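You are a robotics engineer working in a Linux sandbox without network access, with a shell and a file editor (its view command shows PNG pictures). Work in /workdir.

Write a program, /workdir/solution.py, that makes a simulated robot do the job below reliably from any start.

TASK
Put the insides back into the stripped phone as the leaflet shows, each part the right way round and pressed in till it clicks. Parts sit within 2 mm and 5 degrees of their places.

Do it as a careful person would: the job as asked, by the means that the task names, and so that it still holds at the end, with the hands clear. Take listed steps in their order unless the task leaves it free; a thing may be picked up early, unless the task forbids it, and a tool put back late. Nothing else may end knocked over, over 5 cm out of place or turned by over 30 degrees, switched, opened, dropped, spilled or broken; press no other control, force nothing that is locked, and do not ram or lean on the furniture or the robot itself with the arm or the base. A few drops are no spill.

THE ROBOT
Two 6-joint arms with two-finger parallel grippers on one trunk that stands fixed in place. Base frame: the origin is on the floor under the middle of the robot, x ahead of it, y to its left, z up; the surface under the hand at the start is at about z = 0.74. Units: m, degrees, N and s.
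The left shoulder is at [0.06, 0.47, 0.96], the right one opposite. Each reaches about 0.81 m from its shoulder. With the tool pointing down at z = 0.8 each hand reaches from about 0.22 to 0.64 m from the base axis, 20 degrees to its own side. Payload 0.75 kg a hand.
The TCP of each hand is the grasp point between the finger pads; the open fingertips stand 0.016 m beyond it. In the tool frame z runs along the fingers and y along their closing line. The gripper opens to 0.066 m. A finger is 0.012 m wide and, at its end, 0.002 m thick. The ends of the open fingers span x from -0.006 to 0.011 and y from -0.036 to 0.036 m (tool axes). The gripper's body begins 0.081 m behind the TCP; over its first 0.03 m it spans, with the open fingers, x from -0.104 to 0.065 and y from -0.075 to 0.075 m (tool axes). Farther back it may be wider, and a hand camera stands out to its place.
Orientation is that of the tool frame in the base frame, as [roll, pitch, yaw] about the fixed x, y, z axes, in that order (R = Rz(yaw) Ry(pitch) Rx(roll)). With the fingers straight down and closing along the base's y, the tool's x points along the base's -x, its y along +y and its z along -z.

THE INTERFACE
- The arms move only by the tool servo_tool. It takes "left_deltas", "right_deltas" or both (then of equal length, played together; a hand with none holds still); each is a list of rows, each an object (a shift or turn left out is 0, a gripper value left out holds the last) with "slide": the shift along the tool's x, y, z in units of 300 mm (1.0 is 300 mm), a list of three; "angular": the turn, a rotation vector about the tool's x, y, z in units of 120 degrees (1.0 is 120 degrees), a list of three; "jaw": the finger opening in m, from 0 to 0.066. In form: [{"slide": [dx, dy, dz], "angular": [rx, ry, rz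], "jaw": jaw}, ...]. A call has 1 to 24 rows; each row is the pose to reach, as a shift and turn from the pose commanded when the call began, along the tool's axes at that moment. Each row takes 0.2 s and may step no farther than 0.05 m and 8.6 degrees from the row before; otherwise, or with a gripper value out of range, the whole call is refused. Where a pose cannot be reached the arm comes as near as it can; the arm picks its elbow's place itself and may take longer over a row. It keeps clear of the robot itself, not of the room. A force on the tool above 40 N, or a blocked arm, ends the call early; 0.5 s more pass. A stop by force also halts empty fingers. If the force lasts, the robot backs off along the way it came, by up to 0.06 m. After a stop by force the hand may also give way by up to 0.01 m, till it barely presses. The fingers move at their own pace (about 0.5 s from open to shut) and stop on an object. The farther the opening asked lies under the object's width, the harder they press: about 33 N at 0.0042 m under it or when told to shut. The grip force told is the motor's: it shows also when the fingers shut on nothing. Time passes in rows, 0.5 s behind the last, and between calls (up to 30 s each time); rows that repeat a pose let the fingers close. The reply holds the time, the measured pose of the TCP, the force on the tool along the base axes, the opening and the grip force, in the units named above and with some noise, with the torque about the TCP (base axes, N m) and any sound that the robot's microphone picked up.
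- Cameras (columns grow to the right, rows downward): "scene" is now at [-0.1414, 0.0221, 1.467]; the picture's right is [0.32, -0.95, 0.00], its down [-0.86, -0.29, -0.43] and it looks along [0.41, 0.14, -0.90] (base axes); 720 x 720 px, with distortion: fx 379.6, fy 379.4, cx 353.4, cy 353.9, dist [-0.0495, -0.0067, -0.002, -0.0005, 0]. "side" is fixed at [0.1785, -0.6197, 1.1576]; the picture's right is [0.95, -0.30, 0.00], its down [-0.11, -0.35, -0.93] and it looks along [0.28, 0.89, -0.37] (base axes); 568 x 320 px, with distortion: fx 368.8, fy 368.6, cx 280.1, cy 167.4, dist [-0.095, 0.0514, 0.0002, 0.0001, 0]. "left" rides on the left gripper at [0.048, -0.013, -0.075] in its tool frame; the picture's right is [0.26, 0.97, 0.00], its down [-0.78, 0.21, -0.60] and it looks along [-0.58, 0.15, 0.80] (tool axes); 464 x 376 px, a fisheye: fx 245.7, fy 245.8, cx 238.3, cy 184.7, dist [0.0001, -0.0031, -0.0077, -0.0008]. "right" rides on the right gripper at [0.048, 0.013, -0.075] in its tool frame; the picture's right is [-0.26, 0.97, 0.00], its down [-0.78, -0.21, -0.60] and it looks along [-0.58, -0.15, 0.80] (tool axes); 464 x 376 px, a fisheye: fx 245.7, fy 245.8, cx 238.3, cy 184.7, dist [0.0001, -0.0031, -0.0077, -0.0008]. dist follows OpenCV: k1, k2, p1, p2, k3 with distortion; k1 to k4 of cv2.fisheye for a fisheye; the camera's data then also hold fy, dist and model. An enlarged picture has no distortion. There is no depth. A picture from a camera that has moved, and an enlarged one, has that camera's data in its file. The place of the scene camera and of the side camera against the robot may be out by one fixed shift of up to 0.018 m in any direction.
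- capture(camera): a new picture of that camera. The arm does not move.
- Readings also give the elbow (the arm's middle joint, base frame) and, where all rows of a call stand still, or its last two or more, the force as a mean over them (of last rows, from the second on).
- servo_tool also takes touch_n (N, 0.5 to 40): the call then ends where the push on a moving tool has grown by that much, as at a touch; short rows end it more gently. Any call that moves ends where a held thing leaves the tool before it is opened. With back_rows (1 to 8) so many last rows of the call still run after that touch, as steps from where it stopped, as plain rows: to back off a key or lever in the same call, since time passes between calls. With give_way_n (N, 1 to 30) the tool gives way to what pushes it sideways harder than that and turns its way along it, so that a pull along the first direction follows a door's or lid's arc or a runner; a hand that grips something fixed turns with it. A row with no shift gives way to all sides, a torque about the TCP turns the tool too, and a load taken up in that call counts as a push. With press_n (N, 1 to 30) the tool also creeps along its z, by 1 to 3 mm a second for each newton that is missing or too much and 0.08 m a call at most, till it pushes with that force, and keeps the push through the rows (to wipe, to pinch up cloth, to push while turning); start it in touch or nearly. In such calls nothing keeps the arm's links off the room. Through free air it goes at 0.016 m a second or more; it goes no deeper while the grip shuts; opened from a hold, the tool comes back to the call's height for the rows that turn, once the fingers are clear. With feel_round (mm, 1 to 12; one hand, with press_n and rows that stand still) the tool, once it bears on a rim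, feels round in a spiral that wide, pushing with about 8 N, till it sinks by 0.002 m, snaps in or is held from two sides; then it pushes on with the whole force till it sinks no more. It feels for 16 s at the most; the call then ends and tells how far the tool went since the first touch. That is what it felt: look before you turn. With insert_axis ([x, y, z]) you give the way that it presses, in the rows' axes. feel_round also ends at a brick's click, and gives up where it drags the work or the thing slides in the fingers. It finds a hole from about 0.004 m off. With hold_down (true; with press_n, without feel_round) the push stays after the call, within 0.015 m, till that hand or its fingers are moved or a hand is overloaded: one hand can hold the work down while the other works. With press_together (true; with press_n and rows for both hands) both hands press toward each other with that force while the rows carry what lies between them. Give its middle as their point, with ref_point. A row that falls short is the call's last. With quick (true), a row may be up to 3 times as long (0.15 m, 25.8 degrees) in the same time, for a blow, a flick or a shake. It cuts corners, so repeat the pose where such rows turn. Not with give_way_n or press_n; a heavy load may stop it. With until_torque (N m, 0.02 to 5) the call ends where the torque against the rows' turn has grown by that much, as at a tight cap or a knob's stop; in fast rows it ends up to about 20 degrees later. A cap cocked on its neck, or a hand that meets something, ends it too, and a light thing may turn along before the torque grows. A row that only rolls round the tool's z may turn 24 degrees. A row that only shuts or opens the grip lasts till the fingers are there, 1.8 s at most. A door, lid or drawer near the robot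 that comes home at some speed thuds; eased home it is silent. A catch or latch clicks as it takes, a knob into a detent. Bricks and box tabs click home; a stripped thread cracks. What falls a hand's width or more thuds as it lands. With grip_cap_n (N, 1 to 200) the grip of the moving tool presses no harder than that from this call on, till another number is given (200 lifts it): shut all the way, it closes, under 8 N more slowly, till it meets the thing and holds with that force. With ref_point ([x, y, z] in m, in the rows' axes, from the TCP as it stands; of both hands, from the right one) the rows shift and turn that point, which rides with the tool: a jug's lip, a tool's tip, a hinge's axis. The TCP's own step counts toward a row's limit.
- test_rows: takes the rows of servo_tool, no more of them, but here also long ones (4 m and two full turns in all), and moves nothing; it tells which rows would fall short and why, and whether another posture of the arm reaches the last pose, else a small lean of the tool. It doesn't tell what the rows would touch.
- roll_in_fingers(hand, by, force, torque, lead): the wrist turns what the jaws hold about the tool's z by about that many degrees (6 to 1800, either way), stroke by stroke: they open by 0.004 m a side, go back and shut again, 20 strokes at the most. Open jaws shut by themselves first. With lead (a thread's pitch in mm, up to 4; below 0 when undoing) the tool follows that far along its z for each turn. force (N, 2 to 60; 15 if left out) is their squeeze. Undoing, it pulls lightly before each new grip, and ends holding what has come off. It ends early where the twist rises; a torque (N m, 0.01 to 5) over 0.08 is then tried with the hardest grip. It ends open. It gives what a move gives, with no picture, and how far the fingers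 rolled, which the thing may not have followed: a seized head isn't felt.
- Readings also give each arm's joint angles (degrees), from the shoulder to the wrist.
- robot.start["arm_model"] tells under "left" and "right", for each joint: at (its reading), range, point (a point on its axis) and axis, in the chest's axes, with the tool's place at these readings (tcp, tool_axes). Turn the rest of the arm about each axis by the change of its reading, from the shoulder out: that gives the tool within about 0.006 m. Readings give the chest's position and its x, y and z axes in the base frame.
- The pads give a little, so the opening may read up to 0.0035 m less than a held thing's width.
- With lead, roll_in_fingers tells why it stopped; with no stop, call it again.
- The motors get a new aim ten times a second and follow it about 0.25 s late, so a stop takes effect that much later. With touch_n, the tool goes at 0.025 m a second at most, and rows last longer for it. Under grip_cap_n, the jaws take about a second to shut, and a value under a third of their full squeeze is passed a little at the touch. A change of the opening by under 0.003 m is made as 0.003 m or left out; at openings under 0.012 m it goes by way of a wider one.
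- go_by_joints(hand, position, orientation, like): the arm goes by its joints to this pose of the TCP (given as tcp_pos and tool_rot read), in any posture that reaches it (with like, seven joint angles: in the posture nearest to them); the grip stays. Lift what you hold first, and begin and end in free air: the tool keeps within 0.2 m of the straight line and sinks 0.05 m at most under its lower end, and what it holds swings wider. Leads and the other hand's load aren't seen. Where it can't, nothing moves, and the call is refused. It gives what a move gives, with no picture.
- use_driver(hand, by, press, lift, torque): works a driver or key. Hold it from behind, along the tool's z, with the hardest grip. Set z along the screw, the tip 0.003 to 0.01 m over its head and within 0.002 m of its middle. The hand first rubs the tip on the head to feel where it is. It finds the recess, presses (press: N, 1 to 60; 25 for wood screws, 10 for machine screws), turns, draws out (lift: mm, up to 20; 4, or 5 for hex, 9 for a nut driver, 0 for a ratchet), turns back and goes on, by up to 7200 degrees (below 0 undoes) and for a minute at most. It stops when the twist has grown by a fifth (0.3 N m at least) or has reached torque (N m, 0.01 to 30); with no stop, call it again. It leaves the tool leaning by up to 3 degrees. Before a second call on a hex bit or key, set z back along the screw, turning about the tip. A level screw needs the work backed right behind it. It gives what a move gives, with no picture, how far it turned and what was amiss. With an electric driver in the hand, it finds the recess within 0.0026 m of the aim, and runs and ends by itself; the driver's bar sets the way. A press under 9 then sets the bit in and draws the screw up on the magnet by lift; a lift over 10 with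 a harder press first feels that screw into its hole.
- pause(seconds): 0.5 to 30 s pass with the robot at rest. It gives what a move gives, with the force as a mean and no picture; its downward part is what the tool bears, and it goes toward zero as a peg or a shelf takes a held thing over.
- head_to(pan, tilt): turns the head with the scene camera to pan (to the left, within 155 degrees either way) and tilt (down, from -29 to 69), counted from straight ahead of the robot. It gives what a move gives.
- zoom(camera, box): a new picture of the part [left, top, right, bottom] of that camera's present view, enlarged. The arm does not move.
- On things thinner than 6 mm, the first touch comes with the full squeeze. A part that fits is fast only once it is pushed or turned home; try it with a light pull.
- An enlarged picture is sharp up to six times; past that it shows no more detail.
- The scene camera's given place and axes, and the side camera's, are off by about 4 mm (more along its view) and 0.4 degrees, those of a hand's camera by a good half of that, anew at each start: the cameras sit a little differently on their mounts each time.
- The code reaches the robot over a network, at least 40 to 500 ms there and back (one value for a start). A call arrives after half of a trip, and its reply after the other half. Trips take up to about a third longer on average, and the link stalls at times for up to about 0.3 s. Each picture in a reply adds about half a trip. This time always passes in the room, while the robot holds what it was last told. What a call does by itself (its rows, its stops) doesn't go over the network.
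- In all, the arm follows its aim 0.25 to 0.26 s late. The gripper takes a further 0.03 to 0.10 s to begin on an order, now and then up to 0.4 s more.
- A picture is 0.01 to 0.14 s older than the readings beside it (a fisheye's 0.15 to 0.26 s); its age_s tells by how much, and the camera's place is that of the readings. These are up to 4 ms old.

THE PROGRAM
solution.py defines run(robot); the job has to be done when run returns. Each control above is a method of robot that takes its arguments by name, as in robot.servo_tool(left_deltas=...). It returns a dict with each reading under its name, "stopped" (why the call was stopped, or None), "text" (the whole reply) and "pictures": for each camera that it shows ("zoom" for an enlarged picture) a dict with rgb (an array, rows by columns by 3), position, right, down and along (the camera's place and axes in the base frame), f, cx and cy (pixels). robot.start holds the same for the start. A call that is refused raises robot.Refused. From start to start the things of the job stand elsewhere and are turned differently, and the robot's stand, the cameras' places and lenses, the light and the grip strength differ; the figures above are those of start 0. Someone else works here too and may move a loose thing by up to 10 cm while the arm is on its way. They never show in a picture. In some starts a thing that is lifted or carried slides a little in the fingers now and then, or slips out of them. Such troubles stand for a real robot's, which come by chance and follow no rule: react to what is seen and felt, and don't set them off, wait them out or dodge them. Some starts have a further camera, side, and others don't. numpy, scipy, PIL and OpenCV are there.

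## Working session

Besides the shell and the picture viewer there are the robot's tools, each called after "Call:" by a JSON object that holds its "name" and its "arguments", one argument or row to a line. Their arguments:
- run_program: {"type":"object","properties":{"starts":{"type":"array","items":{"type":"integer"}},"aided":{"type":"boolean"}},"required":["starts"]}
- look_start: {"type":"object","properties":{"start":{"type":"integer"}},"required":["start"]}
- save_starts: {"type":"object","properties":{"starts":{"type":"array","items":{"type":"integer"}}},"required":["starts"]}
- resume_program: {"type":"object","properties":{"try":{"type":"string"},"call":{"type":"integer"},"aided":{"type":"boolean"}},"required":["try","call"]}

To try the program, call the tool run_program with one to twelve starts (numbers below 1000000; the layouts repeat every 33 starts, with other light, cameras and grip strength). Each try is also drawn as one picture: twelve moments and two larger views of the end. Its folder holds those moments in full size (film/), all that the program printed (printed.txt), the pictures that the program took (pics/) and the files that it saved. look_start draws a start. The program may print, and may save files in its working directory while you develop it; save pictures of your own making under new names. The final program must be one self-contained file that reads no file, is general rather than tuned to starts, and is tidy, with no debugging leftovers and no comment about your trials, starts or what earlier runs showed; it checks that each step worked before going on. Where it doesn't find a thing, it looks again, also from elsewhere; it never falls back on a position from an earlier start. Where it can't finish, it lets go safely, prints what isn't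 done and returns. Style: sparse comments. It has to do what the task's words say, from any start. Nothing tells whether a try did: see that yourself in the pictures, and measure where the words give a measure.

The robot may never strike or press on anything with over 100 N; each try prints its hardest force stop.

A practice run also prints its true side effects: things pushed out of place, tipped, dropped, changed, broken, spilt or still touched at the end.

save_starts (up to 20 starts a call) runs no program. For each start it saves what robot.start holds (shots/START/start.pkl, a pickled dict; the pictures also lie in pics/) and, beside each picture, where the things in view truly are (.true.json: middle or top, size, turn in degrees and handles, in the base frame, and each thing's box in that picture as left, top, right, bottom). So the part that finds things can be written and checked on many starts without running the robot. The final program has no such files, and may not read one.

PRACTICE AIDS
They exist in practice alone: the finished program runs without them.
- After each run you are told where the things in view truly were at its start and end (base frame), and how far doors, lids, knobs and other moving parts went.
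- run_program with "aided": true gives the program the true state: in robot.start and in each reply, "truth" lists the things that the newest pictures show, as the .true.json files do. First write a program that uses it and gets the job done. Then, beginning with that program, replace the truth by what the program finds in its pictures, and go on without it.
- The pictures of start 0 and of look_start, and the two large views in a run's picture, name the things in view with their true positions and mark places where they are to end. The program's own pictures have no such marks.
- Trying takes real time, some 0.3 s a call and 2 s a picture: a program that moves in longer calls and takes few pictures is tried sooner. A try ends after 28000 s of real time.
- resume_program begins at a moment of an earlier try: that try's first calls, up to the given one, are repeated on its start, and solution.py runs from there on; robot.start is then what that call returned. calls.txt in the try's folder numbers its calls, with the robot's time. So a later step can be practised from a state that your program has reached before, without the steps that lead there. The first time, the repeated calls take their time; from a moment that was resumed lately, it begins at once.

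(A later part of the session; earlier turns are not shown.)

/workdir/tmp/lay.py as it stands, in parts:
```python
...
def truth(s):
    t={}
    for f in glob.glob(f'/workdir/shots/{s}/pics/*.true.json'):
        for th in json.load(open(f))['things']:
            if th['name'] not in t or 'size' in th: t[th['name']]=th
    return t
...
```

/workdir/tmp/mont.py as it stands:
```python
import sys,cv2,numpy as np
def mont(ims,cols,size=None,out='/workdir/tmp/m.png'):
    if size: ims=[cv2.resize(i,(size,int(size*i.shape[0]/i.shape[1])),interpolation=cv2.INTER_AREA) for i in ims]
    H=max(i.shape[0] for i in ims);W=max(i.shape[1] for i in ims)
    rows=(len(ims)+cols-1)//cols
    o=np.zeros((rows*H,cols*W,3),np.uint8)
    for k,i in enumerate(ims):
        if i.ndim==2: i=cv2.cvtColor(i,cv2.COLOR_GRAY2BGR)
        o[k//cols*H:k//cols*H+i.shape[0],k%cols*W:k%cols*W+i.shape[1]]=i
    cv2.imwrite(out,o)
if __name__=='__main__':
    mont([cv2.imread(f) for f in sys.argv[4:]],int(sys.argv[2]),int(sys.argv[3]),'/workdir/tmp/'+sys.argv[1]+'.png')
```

```bash
cd /workdir; ls runs/005_start0/pics/*.png; grep -E "times|left_tcp|left_tool|left_gripper_w" runs/005_start0/printed.txt | sed -e "s/'position.*'f'/f/" | cut -c1-200; python3 tmp/mont.py m 4 0 $(python3 -c "
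import glob,cv2
print(' '.join(f for f in sorted(glob.glob('runs/005_start0/pics/*.png')) if '000_' not in f and cv2.imread(f).shape[1]==464))"); python3 tmp/mont.py m2 3 0 $(python3 -c "
import glob,cv2
print(' '.join(f for f in sorted(glob.glob('runs/005_start0/pics/*.png')) if '000_' not in f and cv2.imread(f).shape[1]!=464))")
```

```text
runs/005_start0/pics/000_left.png
runs/005_start0/pics/000_right.png
runs/005_start0/pics/000_scene.png
runs/005_start0/pics/000_side.png
runs/005_start0/pics/004_left.png
runs/005_start0/pics/005_zoom.png
runs/005_start0/pics/006_zoom.png
runs/005_start0/pics/008_left.png
runs/005_start0/pics/009_zoom.png
runs/005_start0/pics/010_zoom.png
runs/005_start0/pics/011_zoom.png
runs/005_start0/pics/013_left.png
runs/005_start0/pics/014_zoom.png
runs/005_start0/pics/015_zoom.png
runs/005_start0/pics/016_zoom.png
runs/005_start0/pics/018_zoom.png
runs/005_start0/pics/022_zoom.png
runs/005_start0/pics/024_zoom.png
runs/005_start0/pics/025_zoom.png
left_tcp_pos: [0.3303, 0.3738, 1.0626]
left_tool_rot: [179.8, -0.5, 180.0]
left_gripper_width: 0.0659
left_tcp_pos: [0.4592, 0.1311, 0.8835]
left_tool_rot: [179.6, -0.6, -180.0]
left_gripper_width: 0.0659
1.35 times; it has an f, cx and cy of its own {f: 332.5, 'cx': 276.6, 'cy': 373.8, 'age_s': 0.256, 'rgb': (464, 464, 3)}
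0.44 times; it has an f, cx and cy of its own {f: 108.2, 'cx': 231.8, 'cy': 231.8, 'age_s': 0.259, 'rgb': (464, 464, 3)}
left_tcp_pos: [0.4437, 0.1287, 0.8195]
left_tool_rot: [179.8, -0.3, -180.0]
left_gripper_width: 0.0659
1.35 times; it has an f, cx and cy of its own {f: 332.5, 'cx': 276.6, 'cy': 373.8, 'age_s': 0.239, 'rgb': (464, 464, 3)}
3.53 times; it has an f, cx and cy of its own {f: 1301.1, 'cx': 248.7, 'cy': 97.1, 'age_s': 0.102, 'rgb': (319, 568, 3)}
5.88 times; it has an f, cx and cy of its own {f: 2231.8, 'cx': 141.1, 'cy': 1095.7, 'age_s': 0.039, 'rgb': (720, 720, 3)}
left_tcp_pos: [0.4436, 0.1286, 0.8181]
left_tool_rot: [179.8, -0.1, -180.0]
left_gripper_width: 0.0118
3.02 times; it has an f, cx and cy of its own {f: 741.0, 'cx': 225.8, 'cy': 350.2, 'age_s': 0.255, 'rgb': (464, 464, 3)}
3.53 times; it has an f, cx and cy of its own {f: 1301.1, 'cx': 248.7, 'cy': 97.1, 'age_s': 0.051, 'rgb': (319, 568, 3)}
5.88 times; it has an f, cx and cy of its own {f: 2231.8, 'cx': 141.1, 'cy': 1095.7, 'age_s': 0.022, 'rgb': (720, 720, 3)}
left_tcp_pos: [0.4437, 0.1287, 0.8176]
left_tool_rot: [179.7, 0.0, -179.9]
left_gripper_width: 0.0
3.02 times; it has an f, cx and cy of its own {f: 741.0, 'cx': 225.8, 'cy': 350.2, 'age_s': 0.233, 'rgb': (464, 464, 3)}
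left_tcp_pos: [0.4211, 0.3473, 0.824]
left_tool_rot: [179.2, -1.6, 179.8]
left_gripper_width: 0.0659
1.35 times; it has an f, cx and cy of its own {f: 332.5, 'cx': 276.6, 'cy': 373.8, 'age_s': 0.24, 'rgb': (464, 464, 3)}
left_tcp_pos: [0.4212, 0.3483, 0.8241]
left_tool_rot: [179.4, -1.7, 179.9]
left_gripper_width: 0.0659
1.36 times; it has an f, cx and cy of its own {f: 334.8, 'cx': 203.0, 'cy': 371.9, 'age_s': 0.223, 'rgb': (464, 464, 3)}
2.60 times; it has an f, cx and cy of its own {f: 959.5, 'cx': 231.0, 'cy': -58.9, 'age_s': 0.094, 'rgb': (319, 568, 3)}
```

View /workdir/tmp/m.png

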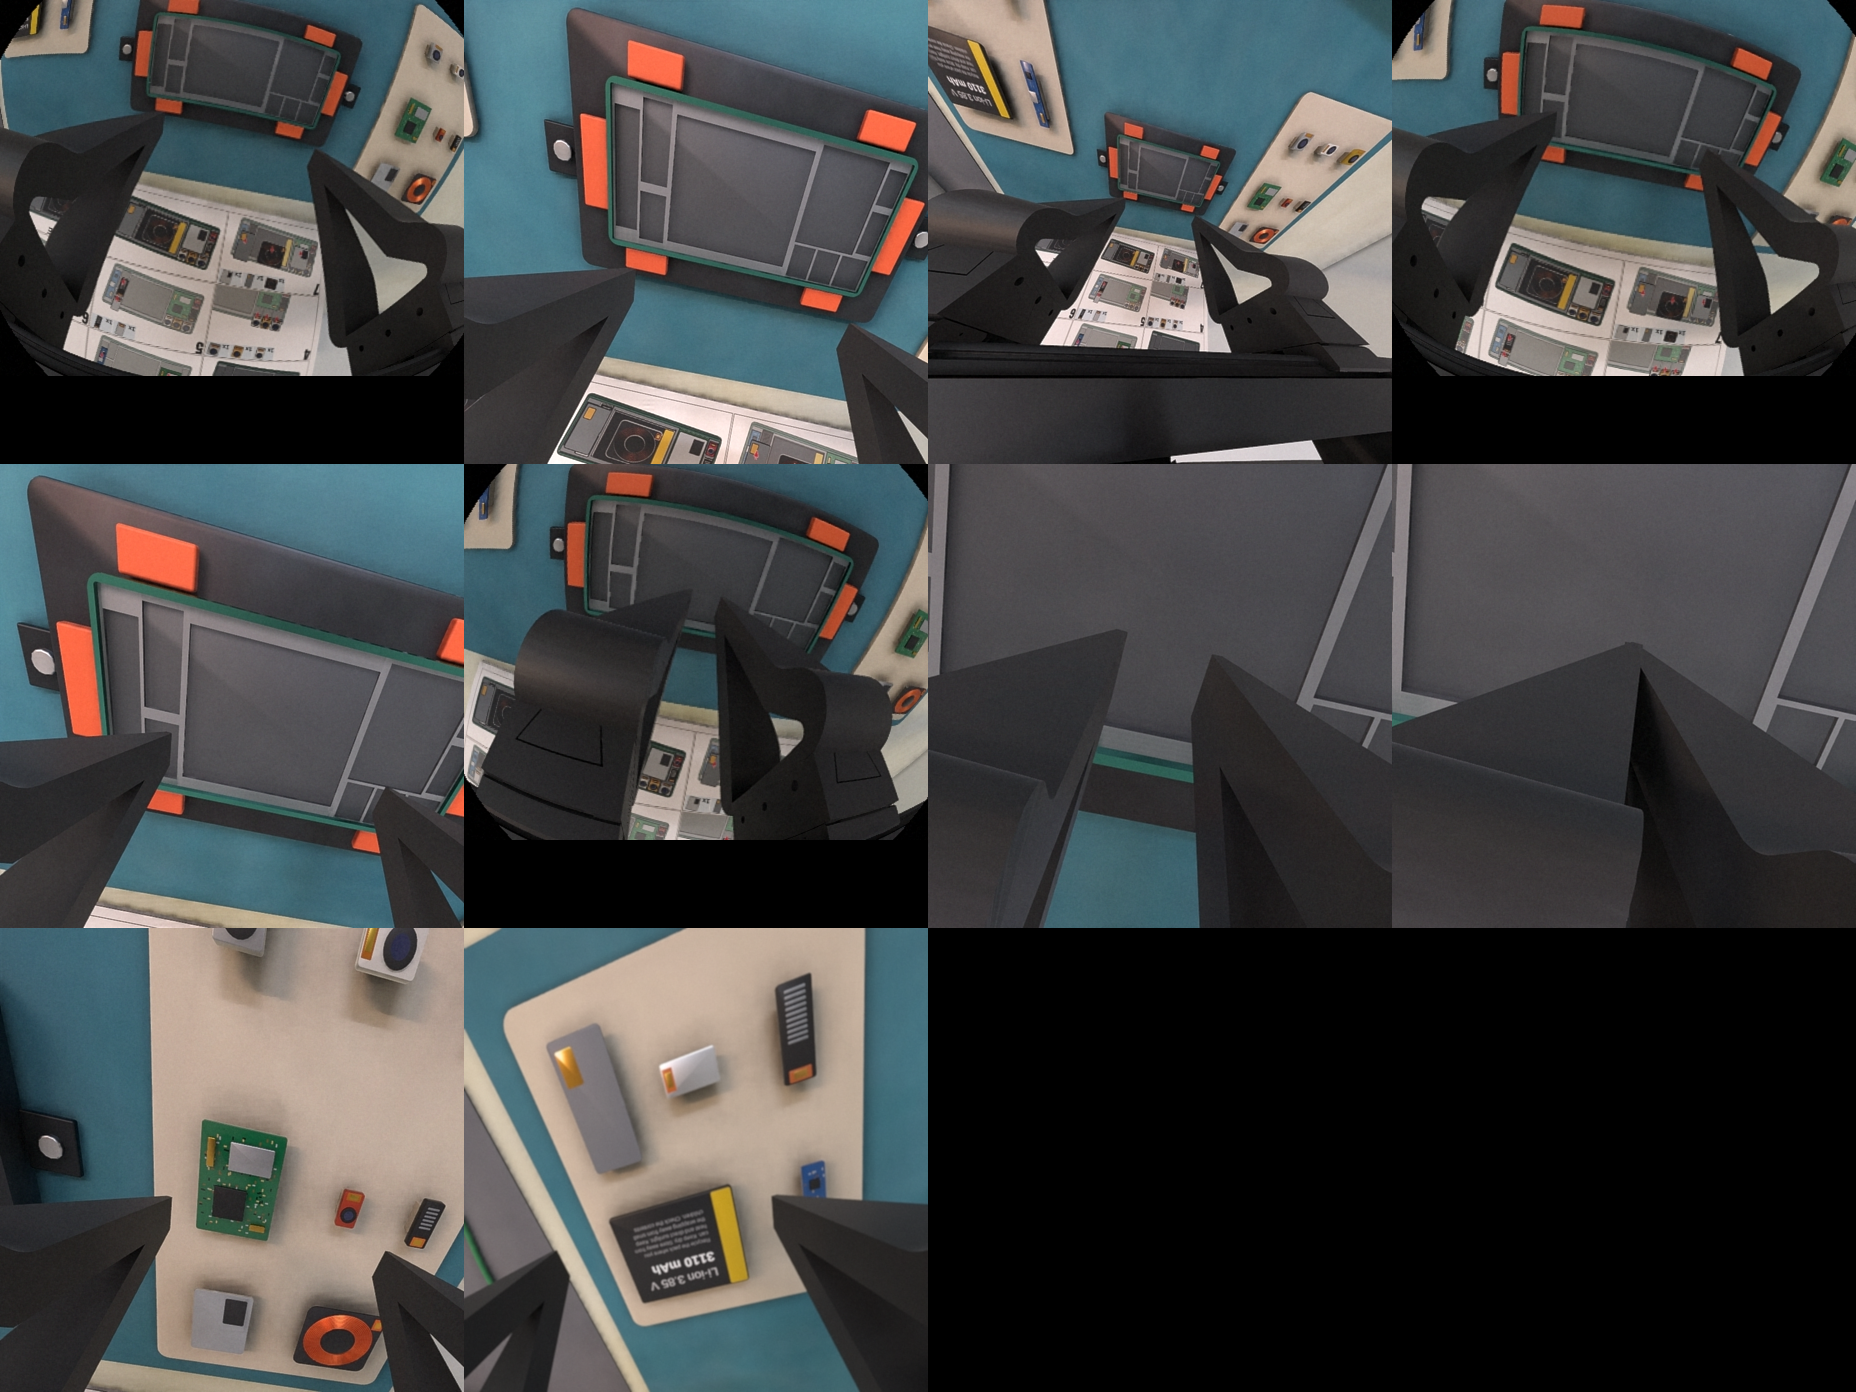

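View /workdir/tmp/m2.png

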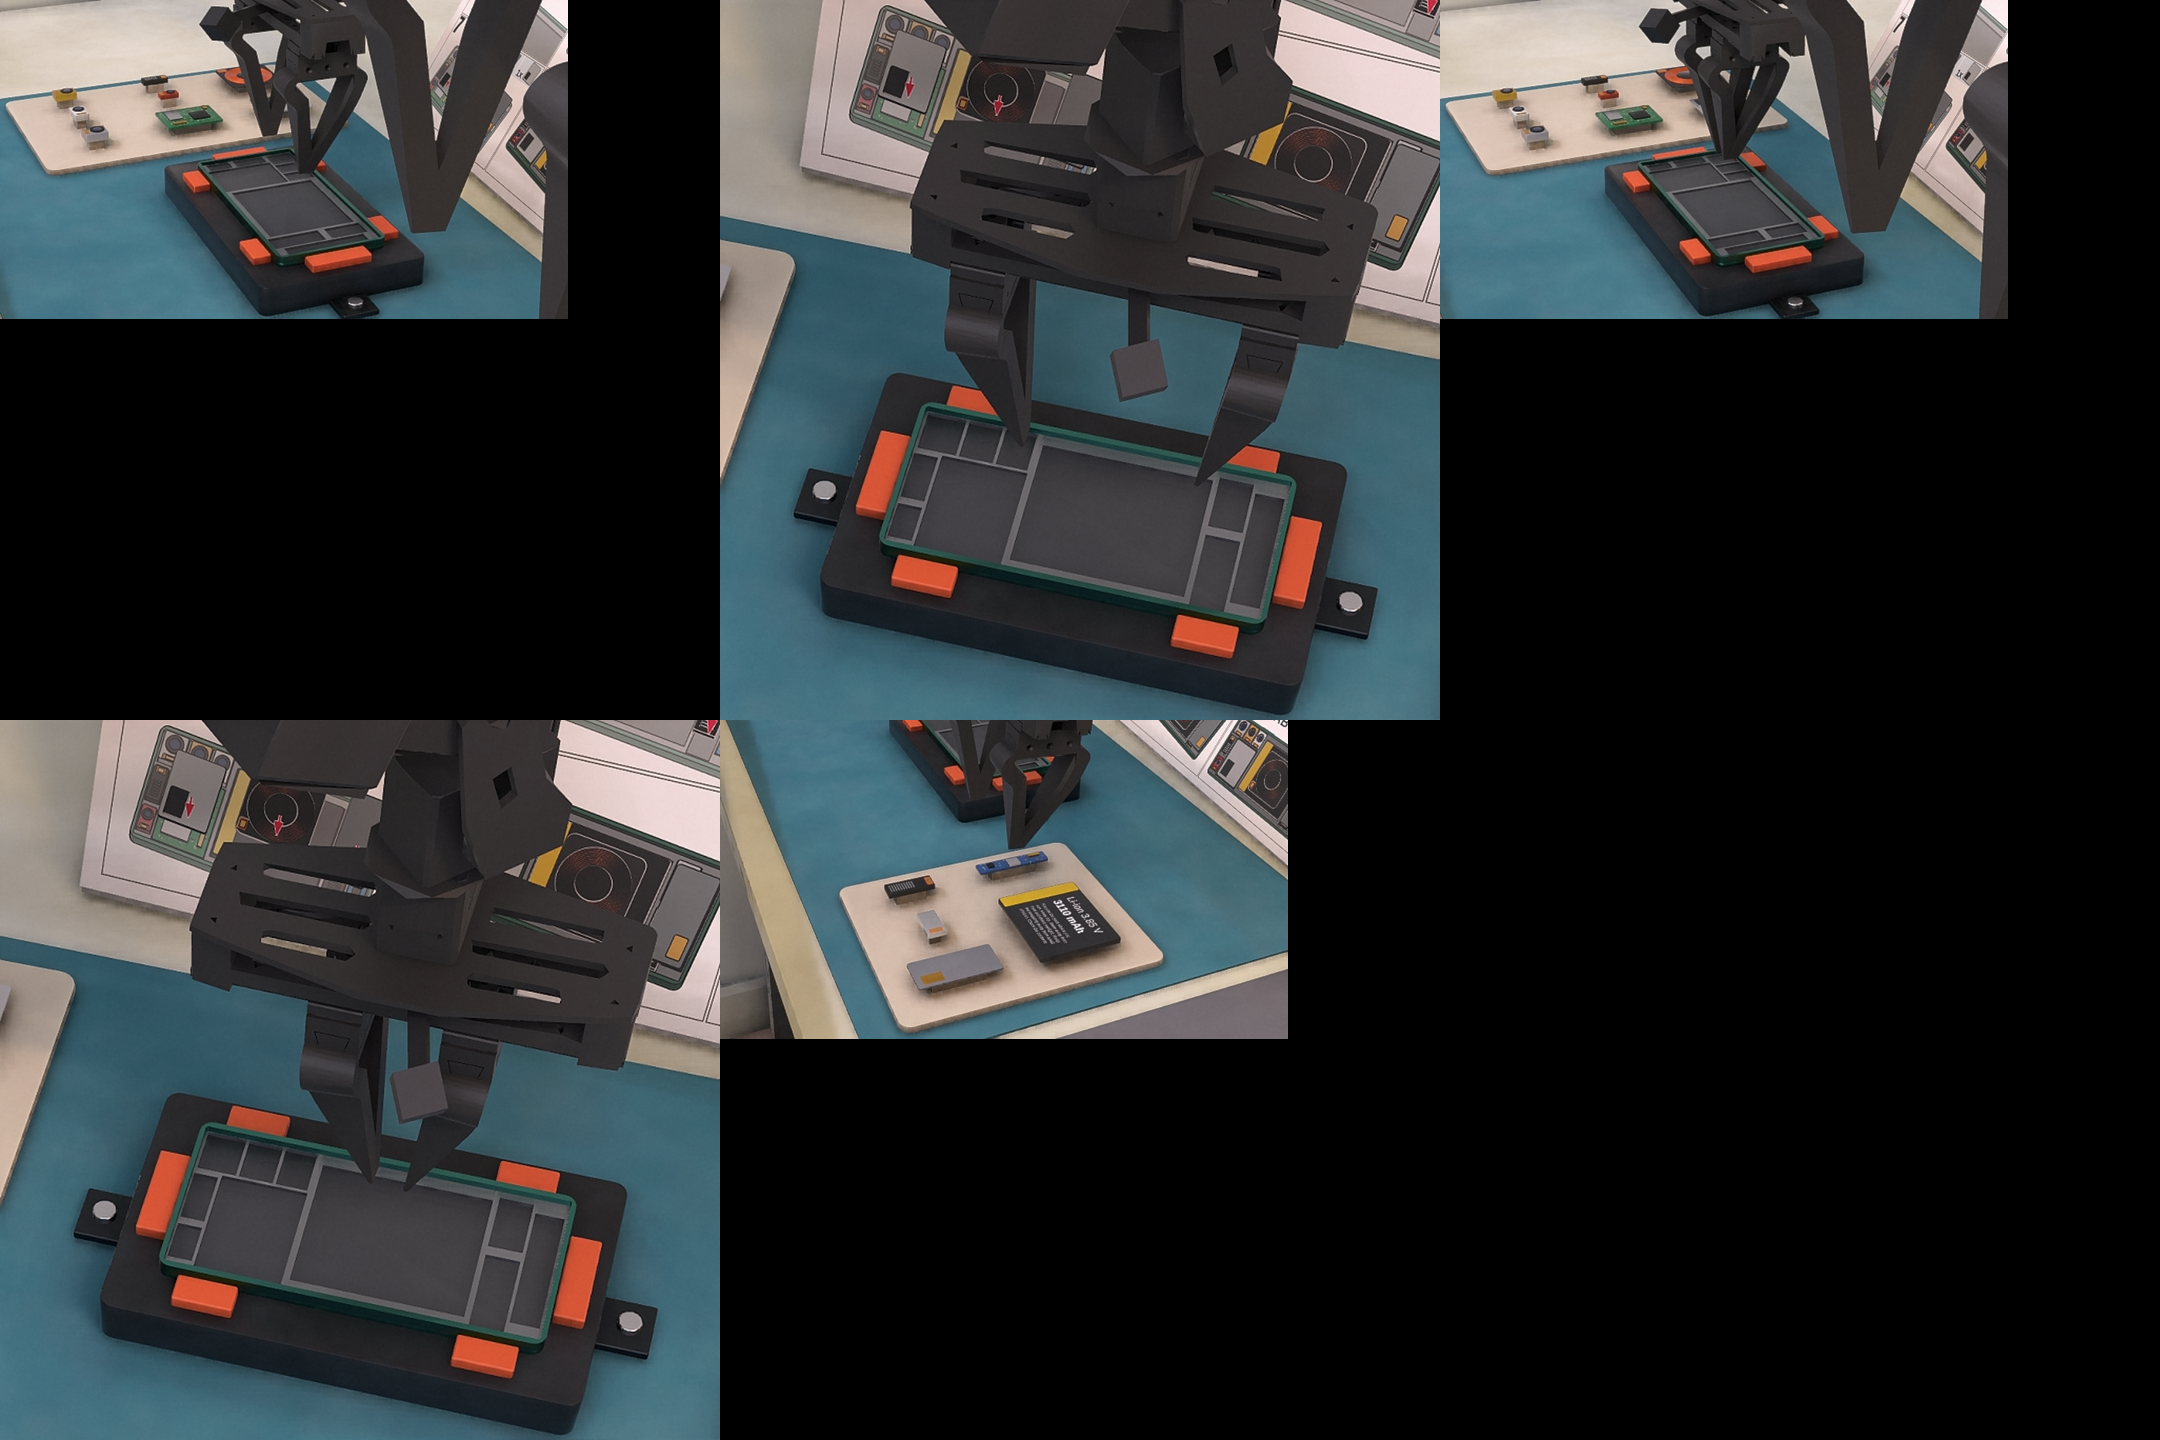

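View /workdir/runs/005_start0/film.png

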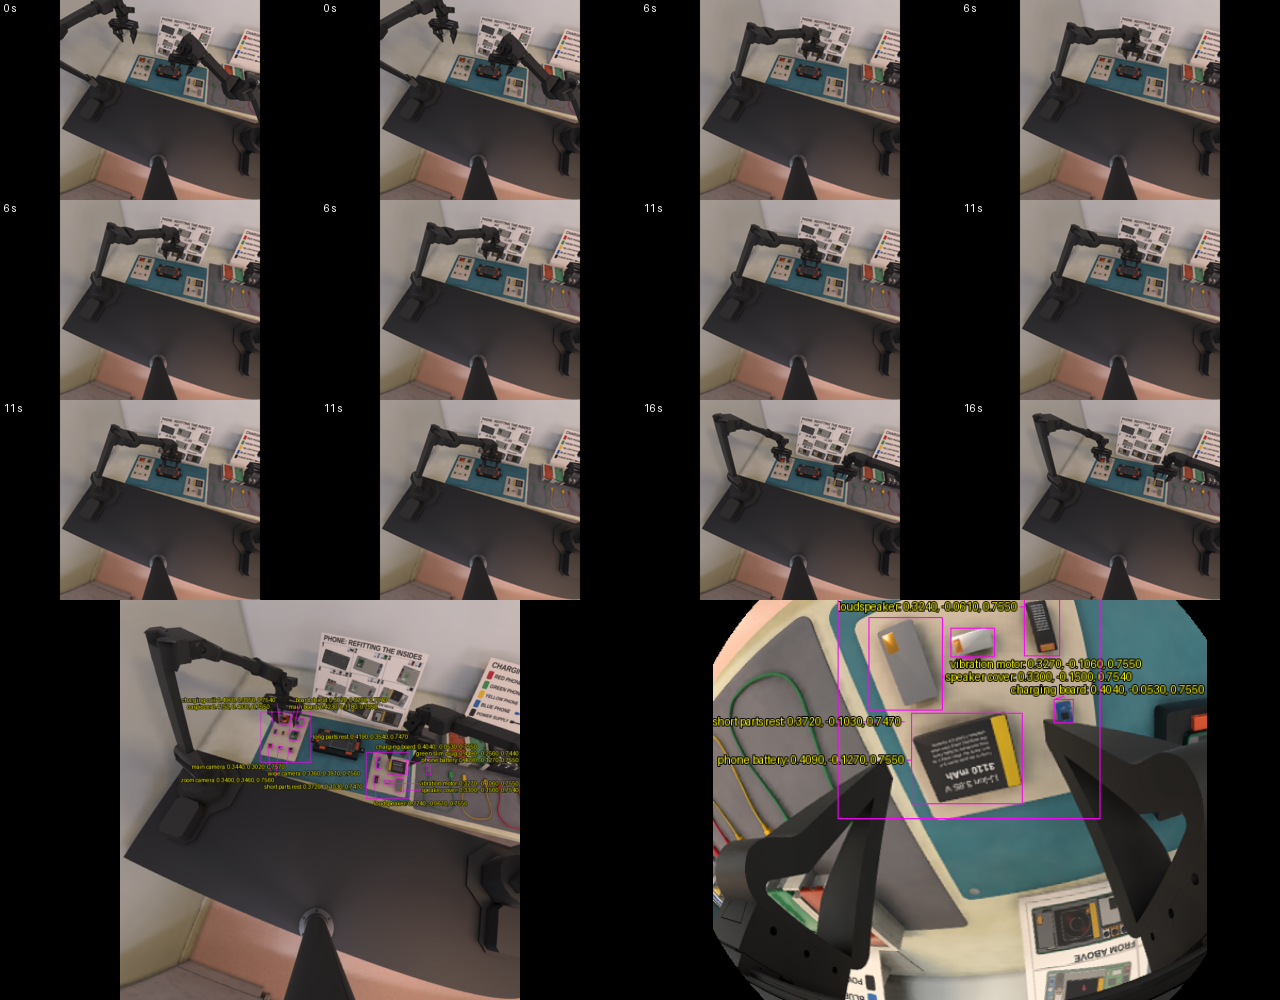

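```bash
cd /workdir; mkdir -p dev
cat > dev/base0.py <<'E'
import numpy as np, cv2, pickle, time
from scipy.spatial.transform import Rotation as Rot
def T_(R=None,p=None):
    T=np.eye(4)
    if R is not None: T[:3,:3]=R
    if p is not None: T[:3,3]=p
    return T
inv=np.linalg.inv
def rv(v): return Rot.from_rotvec(v).as_matrix()
def Rz(d): return rv([0,0,np.radians(d)])
DOWN=np.diag([-1.,1,-1])
LOG=[]
class Arm:
    def __init__(s,robot,h):
        s.robot,s.h=robot,h
        m=robot.start['arm_model'][h]; k=[0,1,3,4,5,6]
        s.q0=np.radians(m['at'])[k]; s.pt=np.array(m['point'])[k]*1000+np.array(robot.start['chest position'])*1000
        s.ax=np.array(m['axis'])[k]; s.ax/=np.linalg.norm(s.ax,axis=1)[:,None]
        s.T0=T_(Rot.from_matrix(np.array(m['tool_axes']).T).as_matrix(),np.array(m['tcp'])*1000+np.array(robot.start['chest position'])*1000)
        s.take(robot.start); s.cmd=T_(DOWN,s.T[:3,3])
    def take(s,r):
        s.r=r
        s.T=T_(Rot.from_euler('xyz',r[s.h+'_tool_rot'],degrees=True).as_matrix(),np.array(r[s.h+'_tcp_pos'])*1000)
        s.q=np.radians(r[s.h+'_joint angles'])[[0,1,3,4,5,6]]
    def fk(s,q):
        T=np.eye(4);A=[];P=[]
        for a,p,d in zip(s.ax,s.pt,q-s.q0):
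            A.append(T[:3,:3]@a);P.append(T[:3,:3]@p+T[:3,3])
            R=rv(a*d);T=T@T_(R,p-R@p)
        T=T@s.T0
        return T,np.vstack([np.cross(A,T[:3,3]-np.array(P)).T,np.array(A).T])
    def ik(s,T):
        q=s.q.copy()
        for _ in range(12):
            F,J=s.fk(q)
            q+=np.clip(np.linalg.solve(J,np.r_[T[:3,3]-F[:3,3],Rot.from_matrix(T[:3,:3]@F[:3,:3].T).as_rotvec()]),-.3,.3)
        return q
    def play(s,poses,jaw=None,tag='',**kw):
        rows=[]
        for P in poses:
            D=inv(s.cmd)@P
            row={'slide':list(D[:3,3]/300),'angular':list(Rot.from_matrix(D[:3,:3]).as_rotvec(degrees=True)/120)}
            if jaw is not None: row['jaw']=jaw/1000
            rows.append(row)
        r=s.robot.servo_tool(**{s.h+'_deltas':rows},**kw)
        s.cmd=poses[-1].copy(); s.take(r); s.log(tag); return r
    def log(s,tag):
        r=s.r
        LOG.append(dict(tag=tag,h=s.h,t=r['t'],T=s.T,cmd=s.cmd,q=s.ik(s.T),qr=s.q,qc=s.ik(s.cmd),F=r[s.h+'_ft_force'],M=r[s.h+'_moment'],text=r['text'],w=r[s.h+'_gripper_width'],wall=time.time(),J=s.fk(s.q)[1]))
    def go(s,T,jaw=None,tag='go',**kw):
        D=inv(s.cmd)@T; w=Rot.from_matrix(D[:3,:3]).as_rotvec()
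        n=int(max(np.linalg.norm(D[:3,3])/30,np.degrees(np.linalg.norm(w))/7))+1
        P=[s.cmd@T_(rv(w*(i+1)/n),D[:3,3]*(i+1)/n) for i in range(n)]
        for i in range(0,n,24): r=s.play(P[i:i+24],jaw,tag,**kw)
        return r
    def pause(s,t,tag='pause'):
        s.take(s.robot.pause(seconds=t)); s.log(tag)
    def shot(s,box,tag,cam=None):
        p=s.robot.zoom(camera=cam or s.h,box=box)['pictures']['zoom'] if box else s.robot.capture(camera=cam or s.h)['pictures'][cam or s.h]
        s.log(tag); LOG[-1]['pic']=p; LOG[-1]['cam']=cam or s.h; LOG[-1]['box']=box
        return p
def save(): pickle.dump(LOG,open('log.pkl','wb'))
E
cat > dev/e1.py <<'E'
def run(robot):
    T={t['name']:t for t in robot.start['truth']}
    L,R=Arm(robot,'left'),Arm(robot,'right')
    L.log('start');R.log('start')
    R.go(T_(DOWN,[330,-350,1000]))
    c=np.array(T['stripped phone frame']['centre'])*1000
    L.go(T_(DOWN,c+[0,0,70]))
    for t in (0.5,0.5,1,1,2,2,4,8,16): L.pause(t)
    q=L.ik(L.cmd)
    for j in range(6):
        st=np.radians(0.15 if j<3 else 0.25)
        for k in list(range(1,11))+list(range(9,-11,-1))+list(range(-9,1)):
            d=np.zeros(6);d[j]=k*st
            L.play([L.fk(q+d)[0]],tag=f'j{j}')
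        L.pause(5,'p2')
    save()
E
cat dev/base0.py dev/e1.py > solution.py
```

```text
(no output)
```

Call:
{"name": "run_program", "arguments": {
  "starts": [0],
  "aided": true
}}

```text
start 0: the program ran to its end; ended at 265 s after 257 calls; force stops 0; side effects: none; picture: runs/006_start0/film.png
truly, at the start (base frame, m): main board middle [0.423, 0.318, 0.755], turned -85.0 degrees; charging board middle [0.404, -0.053, 0.755], turned -86.0 degrees; earpiece middle [0.415, 0.403, 0.755], turned -85.0 degrees; front camera middle [0.418, 0.368, 0.756], turned -85.0 degrees; main camera middle [0.344, 0.302, 0.757], turned -85.0 degrees; wide camera middle [0.336, 0.391, 0.756], turned -85.0 degrees; zoom camera middle [0.34, 0.346, 0.756], turned 5.0 degrees; loudspeaker middle [0.324, -0.061, 0.755], turned -86.0 degrees; vibration motor middle [0.327, -0.106, 0.755], turned 4.0 degrees; phone battery middle [0.409, -0.127, 0.755], turned -86.0 degrees; board shield middle [0.502, 0.325, 0.754], turned -85.0 degrees; speaker cover middle [0.33, -0.15, 0.754], turned -86.0 degrees; charging coil middle [0.496, 0.395, 0.754], turned -85.0 degrees; stripped phone frame middle [0.44, 0.13, 0.764], turned -86.0 degrees; short parts rest middle [0.372, -0.103, 0.747], turned -86.0 degrees; long parts rest middle [0.419, 0.354, 0.747], turned -85.0 degrees
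truly, at the end (base frame, m): main board middle [0.423, 0.318, 0.755], turned -85.0 degrees; charging board middle [0.404, -0.053, 0.755], turned -86.0 degrees; earpiece middle [0.415, 0.403, 0.755], turned -85.0 degrees; front camera middle [0.418, 0.368, 0.756], turned -85.0 degrees; main camera middle [0.344, 0.302, 0.757], turned -85.0 degrees; wide camera middle [0.336, 0.391, 0.756], turned -85.0 degrees; zoom camera middle [0.34, 0.346, 0.756], turned 5.0 degrees; loudspeaker middle [0.324, -0.061, 0.755], turned -86.0 degrees; vibration motor middle [0.327, -0.106, 0.755], turned 4.0 degrees; phone battery middle [0.409, -0.127, 0.755], turned -86.0 degrees; board shield middle [0.502, 0.325, 0.754], turned -85.0 degrees; speaker cover middle [0.33, -0.15, 0.754], turned -86.0 degrees; charging coil middle [0.496, 0.395, 0.754], turned -85.0 degrees; stripped phone frame middle [0.44, 0.13, 0.764], turned -86.0 degrees; long parts rest middle [0.419, 0.354, 0.747], turned -85.0 degrees; short parts rest middle [0.372, -0.103, 0.747], turned -86.0 degrees
```

```bash
cd /workdir; ls runs/006_start0; python3 -c "import matplotlib" ; cat > tmp/plot.py <<'E'
import cv2,numpy as np
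COL=[(255,0,0),(0,140,0),(0,0,255),(200,0,200),(0,160,200),(160,160,0),(0,0,0)]
def plot(series,title='',W=420,H=300,lines=True):
    im=np.full((H,W,3),255,np.uint8)
    X=np.concatenate([s[0] for s in series]);Y=np.concatenate([s[1] for s in series])
    x0,x1,y0,y1=X.min(),X.max()+1e-9,Y.min(),Y.max()+1e-9
    f=lambda x,y:(int(45+(x-x0)/(x1-x0)*(W-55)),int(H-20-(y-y0)/(y1-y0)*(H-40)))
    if y0<0<y1: cv2.line(im,f(x0,0),f(x1,0),(200,200,200))
    for k,(x,y) in enumerate(series):
        P=[f(a,b) for a,b in zip(x,y)]
        if lines: cv2.polylines(im,[np.array(P)],False,COL[k%7],1,cv2.LINE_AA)
        for p in P: cv2.circle(im,p,2,COL[k%7],-1)
    for t,p in ((title,(60,12)),(f'{y1:.2f}',(0,25)),(f'{y0:.2f}',(0,H-20)),(f'{x0:.2f}',(40,H-4)),(f'{x1:.2f}',(W-50,H-4))): cv2.putText(im,t,p,0,0.4,(0,0,0))
    return im
E
cat > tmp/a1.py <<'E'
import pickle,numpy as np,sys
from plot import plot;from mont import mont
np.set_printoptions(precision=2,suppress=True,linewidth=200)
L=pickle.load(open('/workdir/runs/006_start0/log.pkl','rb'))
print('wall',L[-1]['wall']-L[0]['wall'])
for l in L:
    if l['tag'][0]!='j': print(l['tag'],l['h'],l['t'],(l['T']-l['cmd'])[:3,3],np.degrees(l['q']-l['qc']),np.degrees(l['q']-l['qr']),l['F'])
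ims=[]
for j in range(6):
    S=[l for l in L if l['tag']==f'j{j}']
    x=np.degrees([l['qc'][j] for l in S]);y=np.degrees([l['q'][j] for l in S])
    tau=np.array([(l['J'].T@np.r_[np.array(l['F'])/1000,l['M']])[j] for l in S])
    print(j,np.polyfit(np.radians(x-y),tau,1))
    ims.append(plot([(x-x[-1],y-x[-1])],f'j{j}'))
mont(ims,3)
E
python3 tmp/a1.py
```

```text
calls.txt
film
film.png
log.pkl
pics
printed.txt
solution.py
wall 118.67695307731628
start left 0.0 [0. 0. 0.] [ 0.01  0.35 -0.34 -0.02  0.52  0.01] [-0.01 -0.01 -0.01 -0.01  0.    0.05] [-0.8, 0.1, -0.3]
start right 0.0 [0. 0. 0.] [-0.02  2.2  -4.24  0.05  2.93 -0.11] [-0.03 -0.17  0.41 -0.01 -0.23  0.04] [1.4, 1.3, 0.7]
go right 3.4 [5.6 1.7 0.3] [-0.25  1.66 -1.75  0.18  1.   -0.39] [-0.01 -0.02  0.1   0.   -0.03 -0.  ] [2.9, 1.1, 0.4]
go left 6.3 [-3.5  4.  -2.7] [-0.08 -0.07  0.69  0.01  0.43 -0.09] [ 0.04  0.02 -0.02 -0.06 -0.1   0.07] [-4.2, 2.5, 0.6]
pause left 7.4 [-3.   3.5 -3. ] [-0.07  0.09  0.46  0.01  0.51 -0.08] [ 0.04 -0.02  0.04 -0.06 -0.03  0.08] [-3.3, 3.6, 1.0]
pause left 8.4 [-3.   3.5 -3. ] [-0.07  0.09  0.46  0.01  0.51 -0.08] [ 0.04 -0.02  0.04 -0.06 -0.03  0.08] [-3.5, 4.1, 0.3]
pause left 10.0 [-2.9  3.5 -3. ] [-0.08  0.11  0.43  0.01  0.52 -0.09] [ 0.04 -0.    0.02 -0.06 -0.01  0.07] [-3.1, 2.8, 0.8]
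pause left 11.6 [-2.9  3.5 -3. ] [-0.08  0.11  0.43  0.01  0.52 -0.09] [ 0.04 -0.    0.02 -0.06 -0.01  0.07] [-3.6, 2.5, 0.7]
pause left 14.1 [-2.9  3.5 -3. ] [-0.08  0.11  0.43  0.01  0.52 -0.09] [ 0.04 -0.    0.02 -0.06 -0.01  0.07] [-3.5, 3.7, 0.9]
pause left 16.7 [-2.9  3.5 -3. ] [-0.08  0.11  0.43  0.01  0.52 -0.09] [ 0.04 -0.    0.02 -0.06 -0.01  0.07] [-2.9, 2.1, 0.8]
pause left 21.2 [-2.9  3.5 -3. ] [-0.08  0.11  0.43  0.01  0.52 -0.09] [ 0.04 -0.    0.02 -0.06 -0.01  0.07] [-3.0, 2.5, 1.0]
pause left 29.8 [-2.9  3.4 -3. ] [-0.07  0.12  0.41  0.01  0.53 -0.08] [ 0.05  0.01 -0.01 -0.06 -0.    0.08] [-3.7, 3.7, 0.3]
pause left 46.3 [-2.9  3.4 -3. ] [-0.07  0.12  0.41  0.01  0.53 -0.08] [ 0.05  0.01 -0.01 -0.06 -0.    0.08] [-3.4, 3.1, 0.0]
p2 left 82.6 [-1.   3.7 -3.5] [-0.16  0.25  0.28 -0.2   0.32  0.12] [-0.04  0.03 -0.04  0.03  0.08 -0.02] [-3.7, 3.4, 0.8]
p2 left 119.0 [-2.   1.7 -7.3] [ 0.06  0.93 -0.19 -0.15  0.46  0.02] [-0.02  0.11 -0.01 -0.02  0.03 -0.02] [1.8, -1.5, 0.3]
p2 left 155.1 [-1.8  1.4 -7.2] [ 0.04  0.94 -0.24 -0.07  0.43 -0.03] [ 0.06  0.13 -0.16 -0.04  0.09  0.02] [0.8, -1.1, 0.0]
p2 left 192.3 [-1.8  3.2 -6.9] [ 0.06  0.86 -0.15 -0.54  0.68  0.28] [-0.02  0.05  0.04 -0.01 -0.06  0.04] [0.2, -0.6, 0.5]
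p2 left 228.4 [-1.3  1.5 -7.3] [ 0.05  0.91 -0.16 -0.21  0.23  0.23] [-0.03  0.09  0.02  0.02 -0.   -0.01] [-1.3, 0.1, 0.1]
p2 left 264.6 [-2.5  1.7 -7.2] [ 0.05  0.95 -0.25 -0.01  0.65 -0.25] [-0.03  0.03 -0.07  0.02  0.01  0.  ] [-2.0, 1.3, -0.2]
0 [-42.4    0.06]
1 [-5.17 -0.01]
2 [-70.45   0.27]
3 [-10.1    0.04]
4 [-42.76  -0.3 ]
5 [-0.76  0.01]Traceback (most recent call last):
  File "<string>", line 1, in <module>
    import matplotlib
ModuleNotFoundError: No module named 'matplotlib'
```

View /workdir/tmp/m.png

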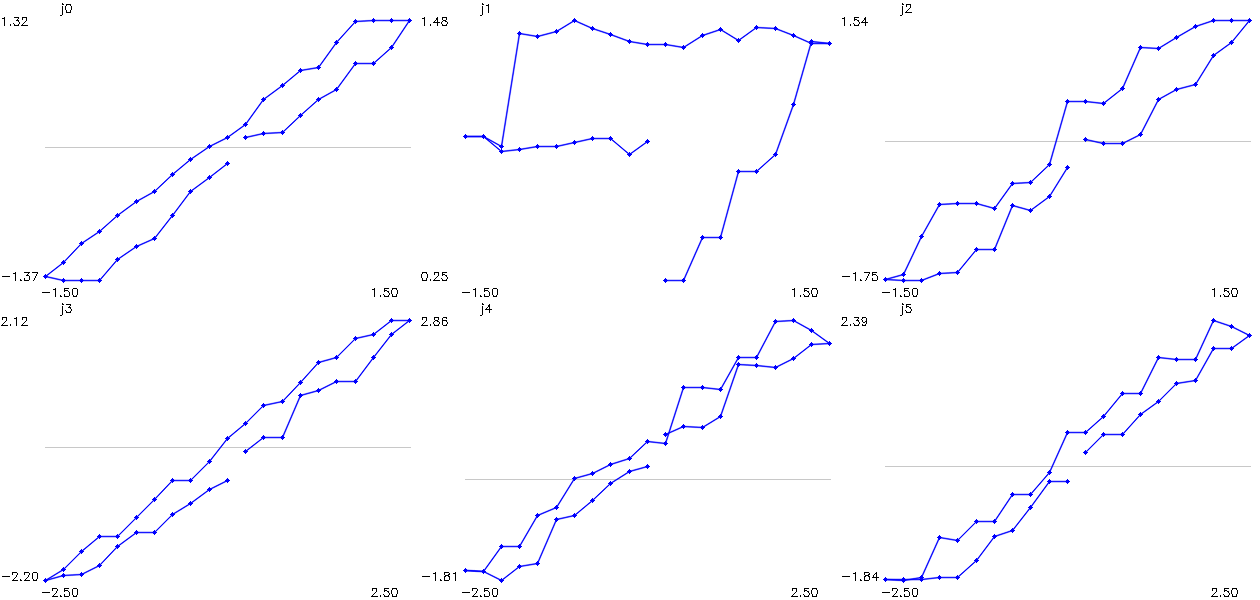

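```bash
cd /workdir; cat > tmp/a1.py <<'E'
import pickle,numpy as np,sys
np.set_printoptions(precision=2,suppress=True,linewidth=200,floatmode='fixed',sign=' ')
L=pickle.load(open('/workdir/runs/006_start0/log.pkl','rb'))
q0=L[3]['qc'];p0=L[3]['cmd'][:3,3]
keys=set()
for l in L:
    for ln in l['text'].split('\n'): keys.add(ln.split(':')[0])
    if l['tag'] in('j1',):
        tau=(l['J'].T@np.r_[np.array(l['F'])/1000,l['M']])
        print(l['t'],'%.2f'%np.degrees(l['qc']-q0)[1],(l['T'][:3,3]-p0).round(1).tolist(),np.degrees(l['qr']-q0)[[1,2,4]],tau[[1,2,4]])
print(keys)
E
python3 tmp/a1.py
```

```text
83.4 0.15 [-1.0, 3.7, -3.5] [ 0.21  0.32  0.23] [ 0.05  0.97  0.72]
84.2 0.30 [-1.0, 3.7, -3.5] [ 0.21  0.32  0.23] [-0.05  0.70  0.60]
84.9 0.45 [-2.0, 2.7, -5.0] [ 0.41  0.22  0.33] [ 0.05  0.96  0.67]
85.7 0.60 [-2.0, 2.7, -5.0] [ 0.41  0.22  0.33] [ 0.65  1.11  0.56]
86.5 0.75 [-3.1, 3.0, -7.5] [ 0.71  0.22  0.43] [ 0.47  1.52  0.92]
87.2 0.90 [-3.1, 3.0, -7.5] [ 0.71  0.22  0.43] [ 0.11  0.62  0.46]
88.0 1.05 [-3.2, 3.0, -8.0] [ 0.81  0.22  0.43] [-0.63 -0.01  0.31]
88.8 1.20 [-3.3, 3.2, -10.6] [ 1.11  0.22  0.33] [ 0.06  1.03  0.73]
89.5 1.35 [-4.0, 3.2, -12.4] [ 1.31  0.12  0.43] [-0.13  0.55  0.48]
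90.3 1.50 [-4.2, 3.4, -12.9] [ 1.31  0.12  0.43] [-0.41  0.40  0.50]
91.0 1.35 [-4.2, 3.4, -12.9] [ 1.41  0.12  0.43] [-0.17  0.69  0.59]
91.8 1.20 [-4.0, 3.2, -12.7] [ 1.41  0.12  0.43] [ 0.06  1.01  0.71]
92.6 1.05 [-3.5, 2.5, -11.3] [ 1.41 -0.18  0.73] [ 0.51  1.51  0.92]
93.3 0.90 [-3.4, 2.5, -11.2] [ 1.41 -0.18  0.73] [ 0.09  1.00  0.73]
94.1 0.75 [-3.1, 2.3, -10.8] [ 1.41 -0.38  0.73] [ 0.72  1.51  0.81]
94.9 0.60 [-2.4, 2.7, -10.4] [ 1.41 -0.48  0.93] [ 0.12  0.30  0.22]
95.7 0.45 [-2.5, 2.2, -10.5] [ 1.41 -0.48  0.73] [-0.66 -0.40 -0.01]
96.4 0.30 [-2.6, 2.0, -10.8] [ 1.41 -0.28  0.53] [ 0.07 -0.61 -0.42]
97.2 0.15 [-2.5, 2.0, -10.8] [ 1.41 -0.38  0.53] [-0.18 -0.14 -0.08]
97.9 -0.00 [-2.5, 2.0, -10.8] [ 1.41 -0.38  0.53] [-0.02 -0.39 -0.36]
98.7 -0.15 [-2.9, 2.3, -11.0] [ 1.41 -0.28  0.53] [-0.69 -1.33 -0.68]
99.5 -0.30 [-2.6, 2.2, -11.8] [ 1.41 -0.18  0.43] [-0.28 -1.14 -0.78]
100.2 -0.45 [-2.8, 2.5, -11.8] [ 1.41 -0.18  0.53] [ 0.39  0.02 -0.21]
101.0 -0.60 [-3.0, 2.7, -11.8] [ 1.41 -0.18  0.63] [ 0.39 -0.14 -0.35]
101.8 -0.75 [-3.0, 2.6, -12.1] [ 1.41 -0.18  0.43] [-0.16 -1.53 -1.08]
102.5 -0.90 [-2.9, 2.6, -11.7] [ 1.31 -0.18  0.43] [-0.29 -1.56 -1.06]
103.3 -1.05 [-2.9, 2.5, -11.7] [ 1.31 -0.18  0.43] [ 0.60  0.03 -0.28]
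104.3 -1.20 [-2.5, 1.8, -7.7] [ 0.91 -0.08  0.43] [ 0.31 -0.56 -0.55]
105.0 -1.35 [-2.5, 1.8, -7.7] [ 0.91 -0.08  0.43] [ 0.94  0.44 -0.13]
105.8 -1.50 [-2.5, 1.8, -7.7] [ 0.91 -0.08  0.43] [ 0.72 -0.03 -0.35]
106.5 -1.35 [-2.5, 1.8, -7.7] [ 0.91 -0.08  0.43] [ 0.02 -0.55 -0.43]
107.3 -1.20 [-2.4, 1.7, -7.7] [ 0.81 -0.08  0.33] [-0.39 -1.58 -1.02]
108.2 -1.05 [-2.1, 1.5, -8.1] [ 0.91  0.02  0.13] [ 0.56 -0.09 -0.35]
108.9 -0.90 [-2.5, 1.7, -8.1] [ 0.91  0.02  0.23] [ 0.45  0.07 -0.15]
109.7 -0.75 [-2.5, 1.7, -8.1] [ 0.91  0.02  0.23] [ 0.28 -0.14 -0.21]
110.5 -0.60 [-2.7, 2.1, -7.6] [ 0.91 -0.08  0.53] [ 0.72  0.88  0.30]
111.2 -0.45 [-2.7, 2.1, -7.3] [ 0.81 -0.18  0.63] [-0.65 -0.85 -0.29]
112.0 -0.30 [-2.7, 2.1, -7.3] [ 0.81 -0.18  0.63] [-0.28 -0.68 -0.34]
112.7 -0.15 [-2.6, 2.0, -7.2] [ 0.81 -0.18  0.63] [ 0.20  0.17  0.14]
113.5 0.00 [-2.1, 1.7, -7.2] [ 0.81 -0.18  0.43] [ 0.11 -0.52 -0.41]
{'left_elbow', "left joints allow a turn about the tool's z of", 'left_mean force', 'right_gripper_force', 'right_joint angles', 'right_gripper_width', 'right_tcp_pos', 'chest axes', 'right_elbow', 'left_ft_force', "right joints allow a turn about the tool's z of", 'left_gripper_force', 'head pan, tilt', 'left_gripper_width', 'right_mean force', 't', 'right_moment', 'left_joint angles', 'left_moment', 'right_ft_force', 'chest position', 'left_tcp_pos', 'right_tool_rot', 'left_tool_rot'}
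```

```bash
cd /workdir; cat > dev/e2.py <<'E'
def run(robot):
    T={t['name']:t for t in robot.start['truth']}
    L,R=Arm(robot,'left'),Arm(robot,'right')
    L.log('start');R.log('start')
    R.go(T_(DOWN,[330,-350,1000]))
    c=np.array(T['stripped phone frame']['centre'])*1000+[0,0,80]
    P=lambda *d:T_(DOWN,c+d)
    L.go(P(0,0,0))
    print(robot.test_rows(left_deltas=[{'slide':[0,0,0]}])['text'])
    print(robot.test_rows(left_deltas=[{'slide':[-2,0,0]}])['text'])
    for k in range(10): L.play([L.cmd],tag='zero')
    q=L.ik(L.cmd)
    for k in list(range(1,11))+list(range(9,-11,-1))+list(range(-9,1)):
        d=np.zeros(6);d[1]=np.radians(k*.4)
        L.play([L.fk(q+d)[0]],tag='j1')
    for a in range(3):
        for k in list(range(1,21))+list(range(19,-1,-1)):
            d=np.zeros(3);d[a]=-k*.4
            L.play([P(*d)],tag='xyz'[a])
    for n in (1,1,1,1,6,6,6,6,20,20,20,20):
        L.play([P(0,0,30)],tag='up')
        L.play([P(0,0,30-30*(i+1)/n) for i in range(n)],tag='dn')
        L.pause(0.5,'dnp')
    save()
E
cat dev/base0.py dev/e2.py > solution.py
```

```text
(no output)
```

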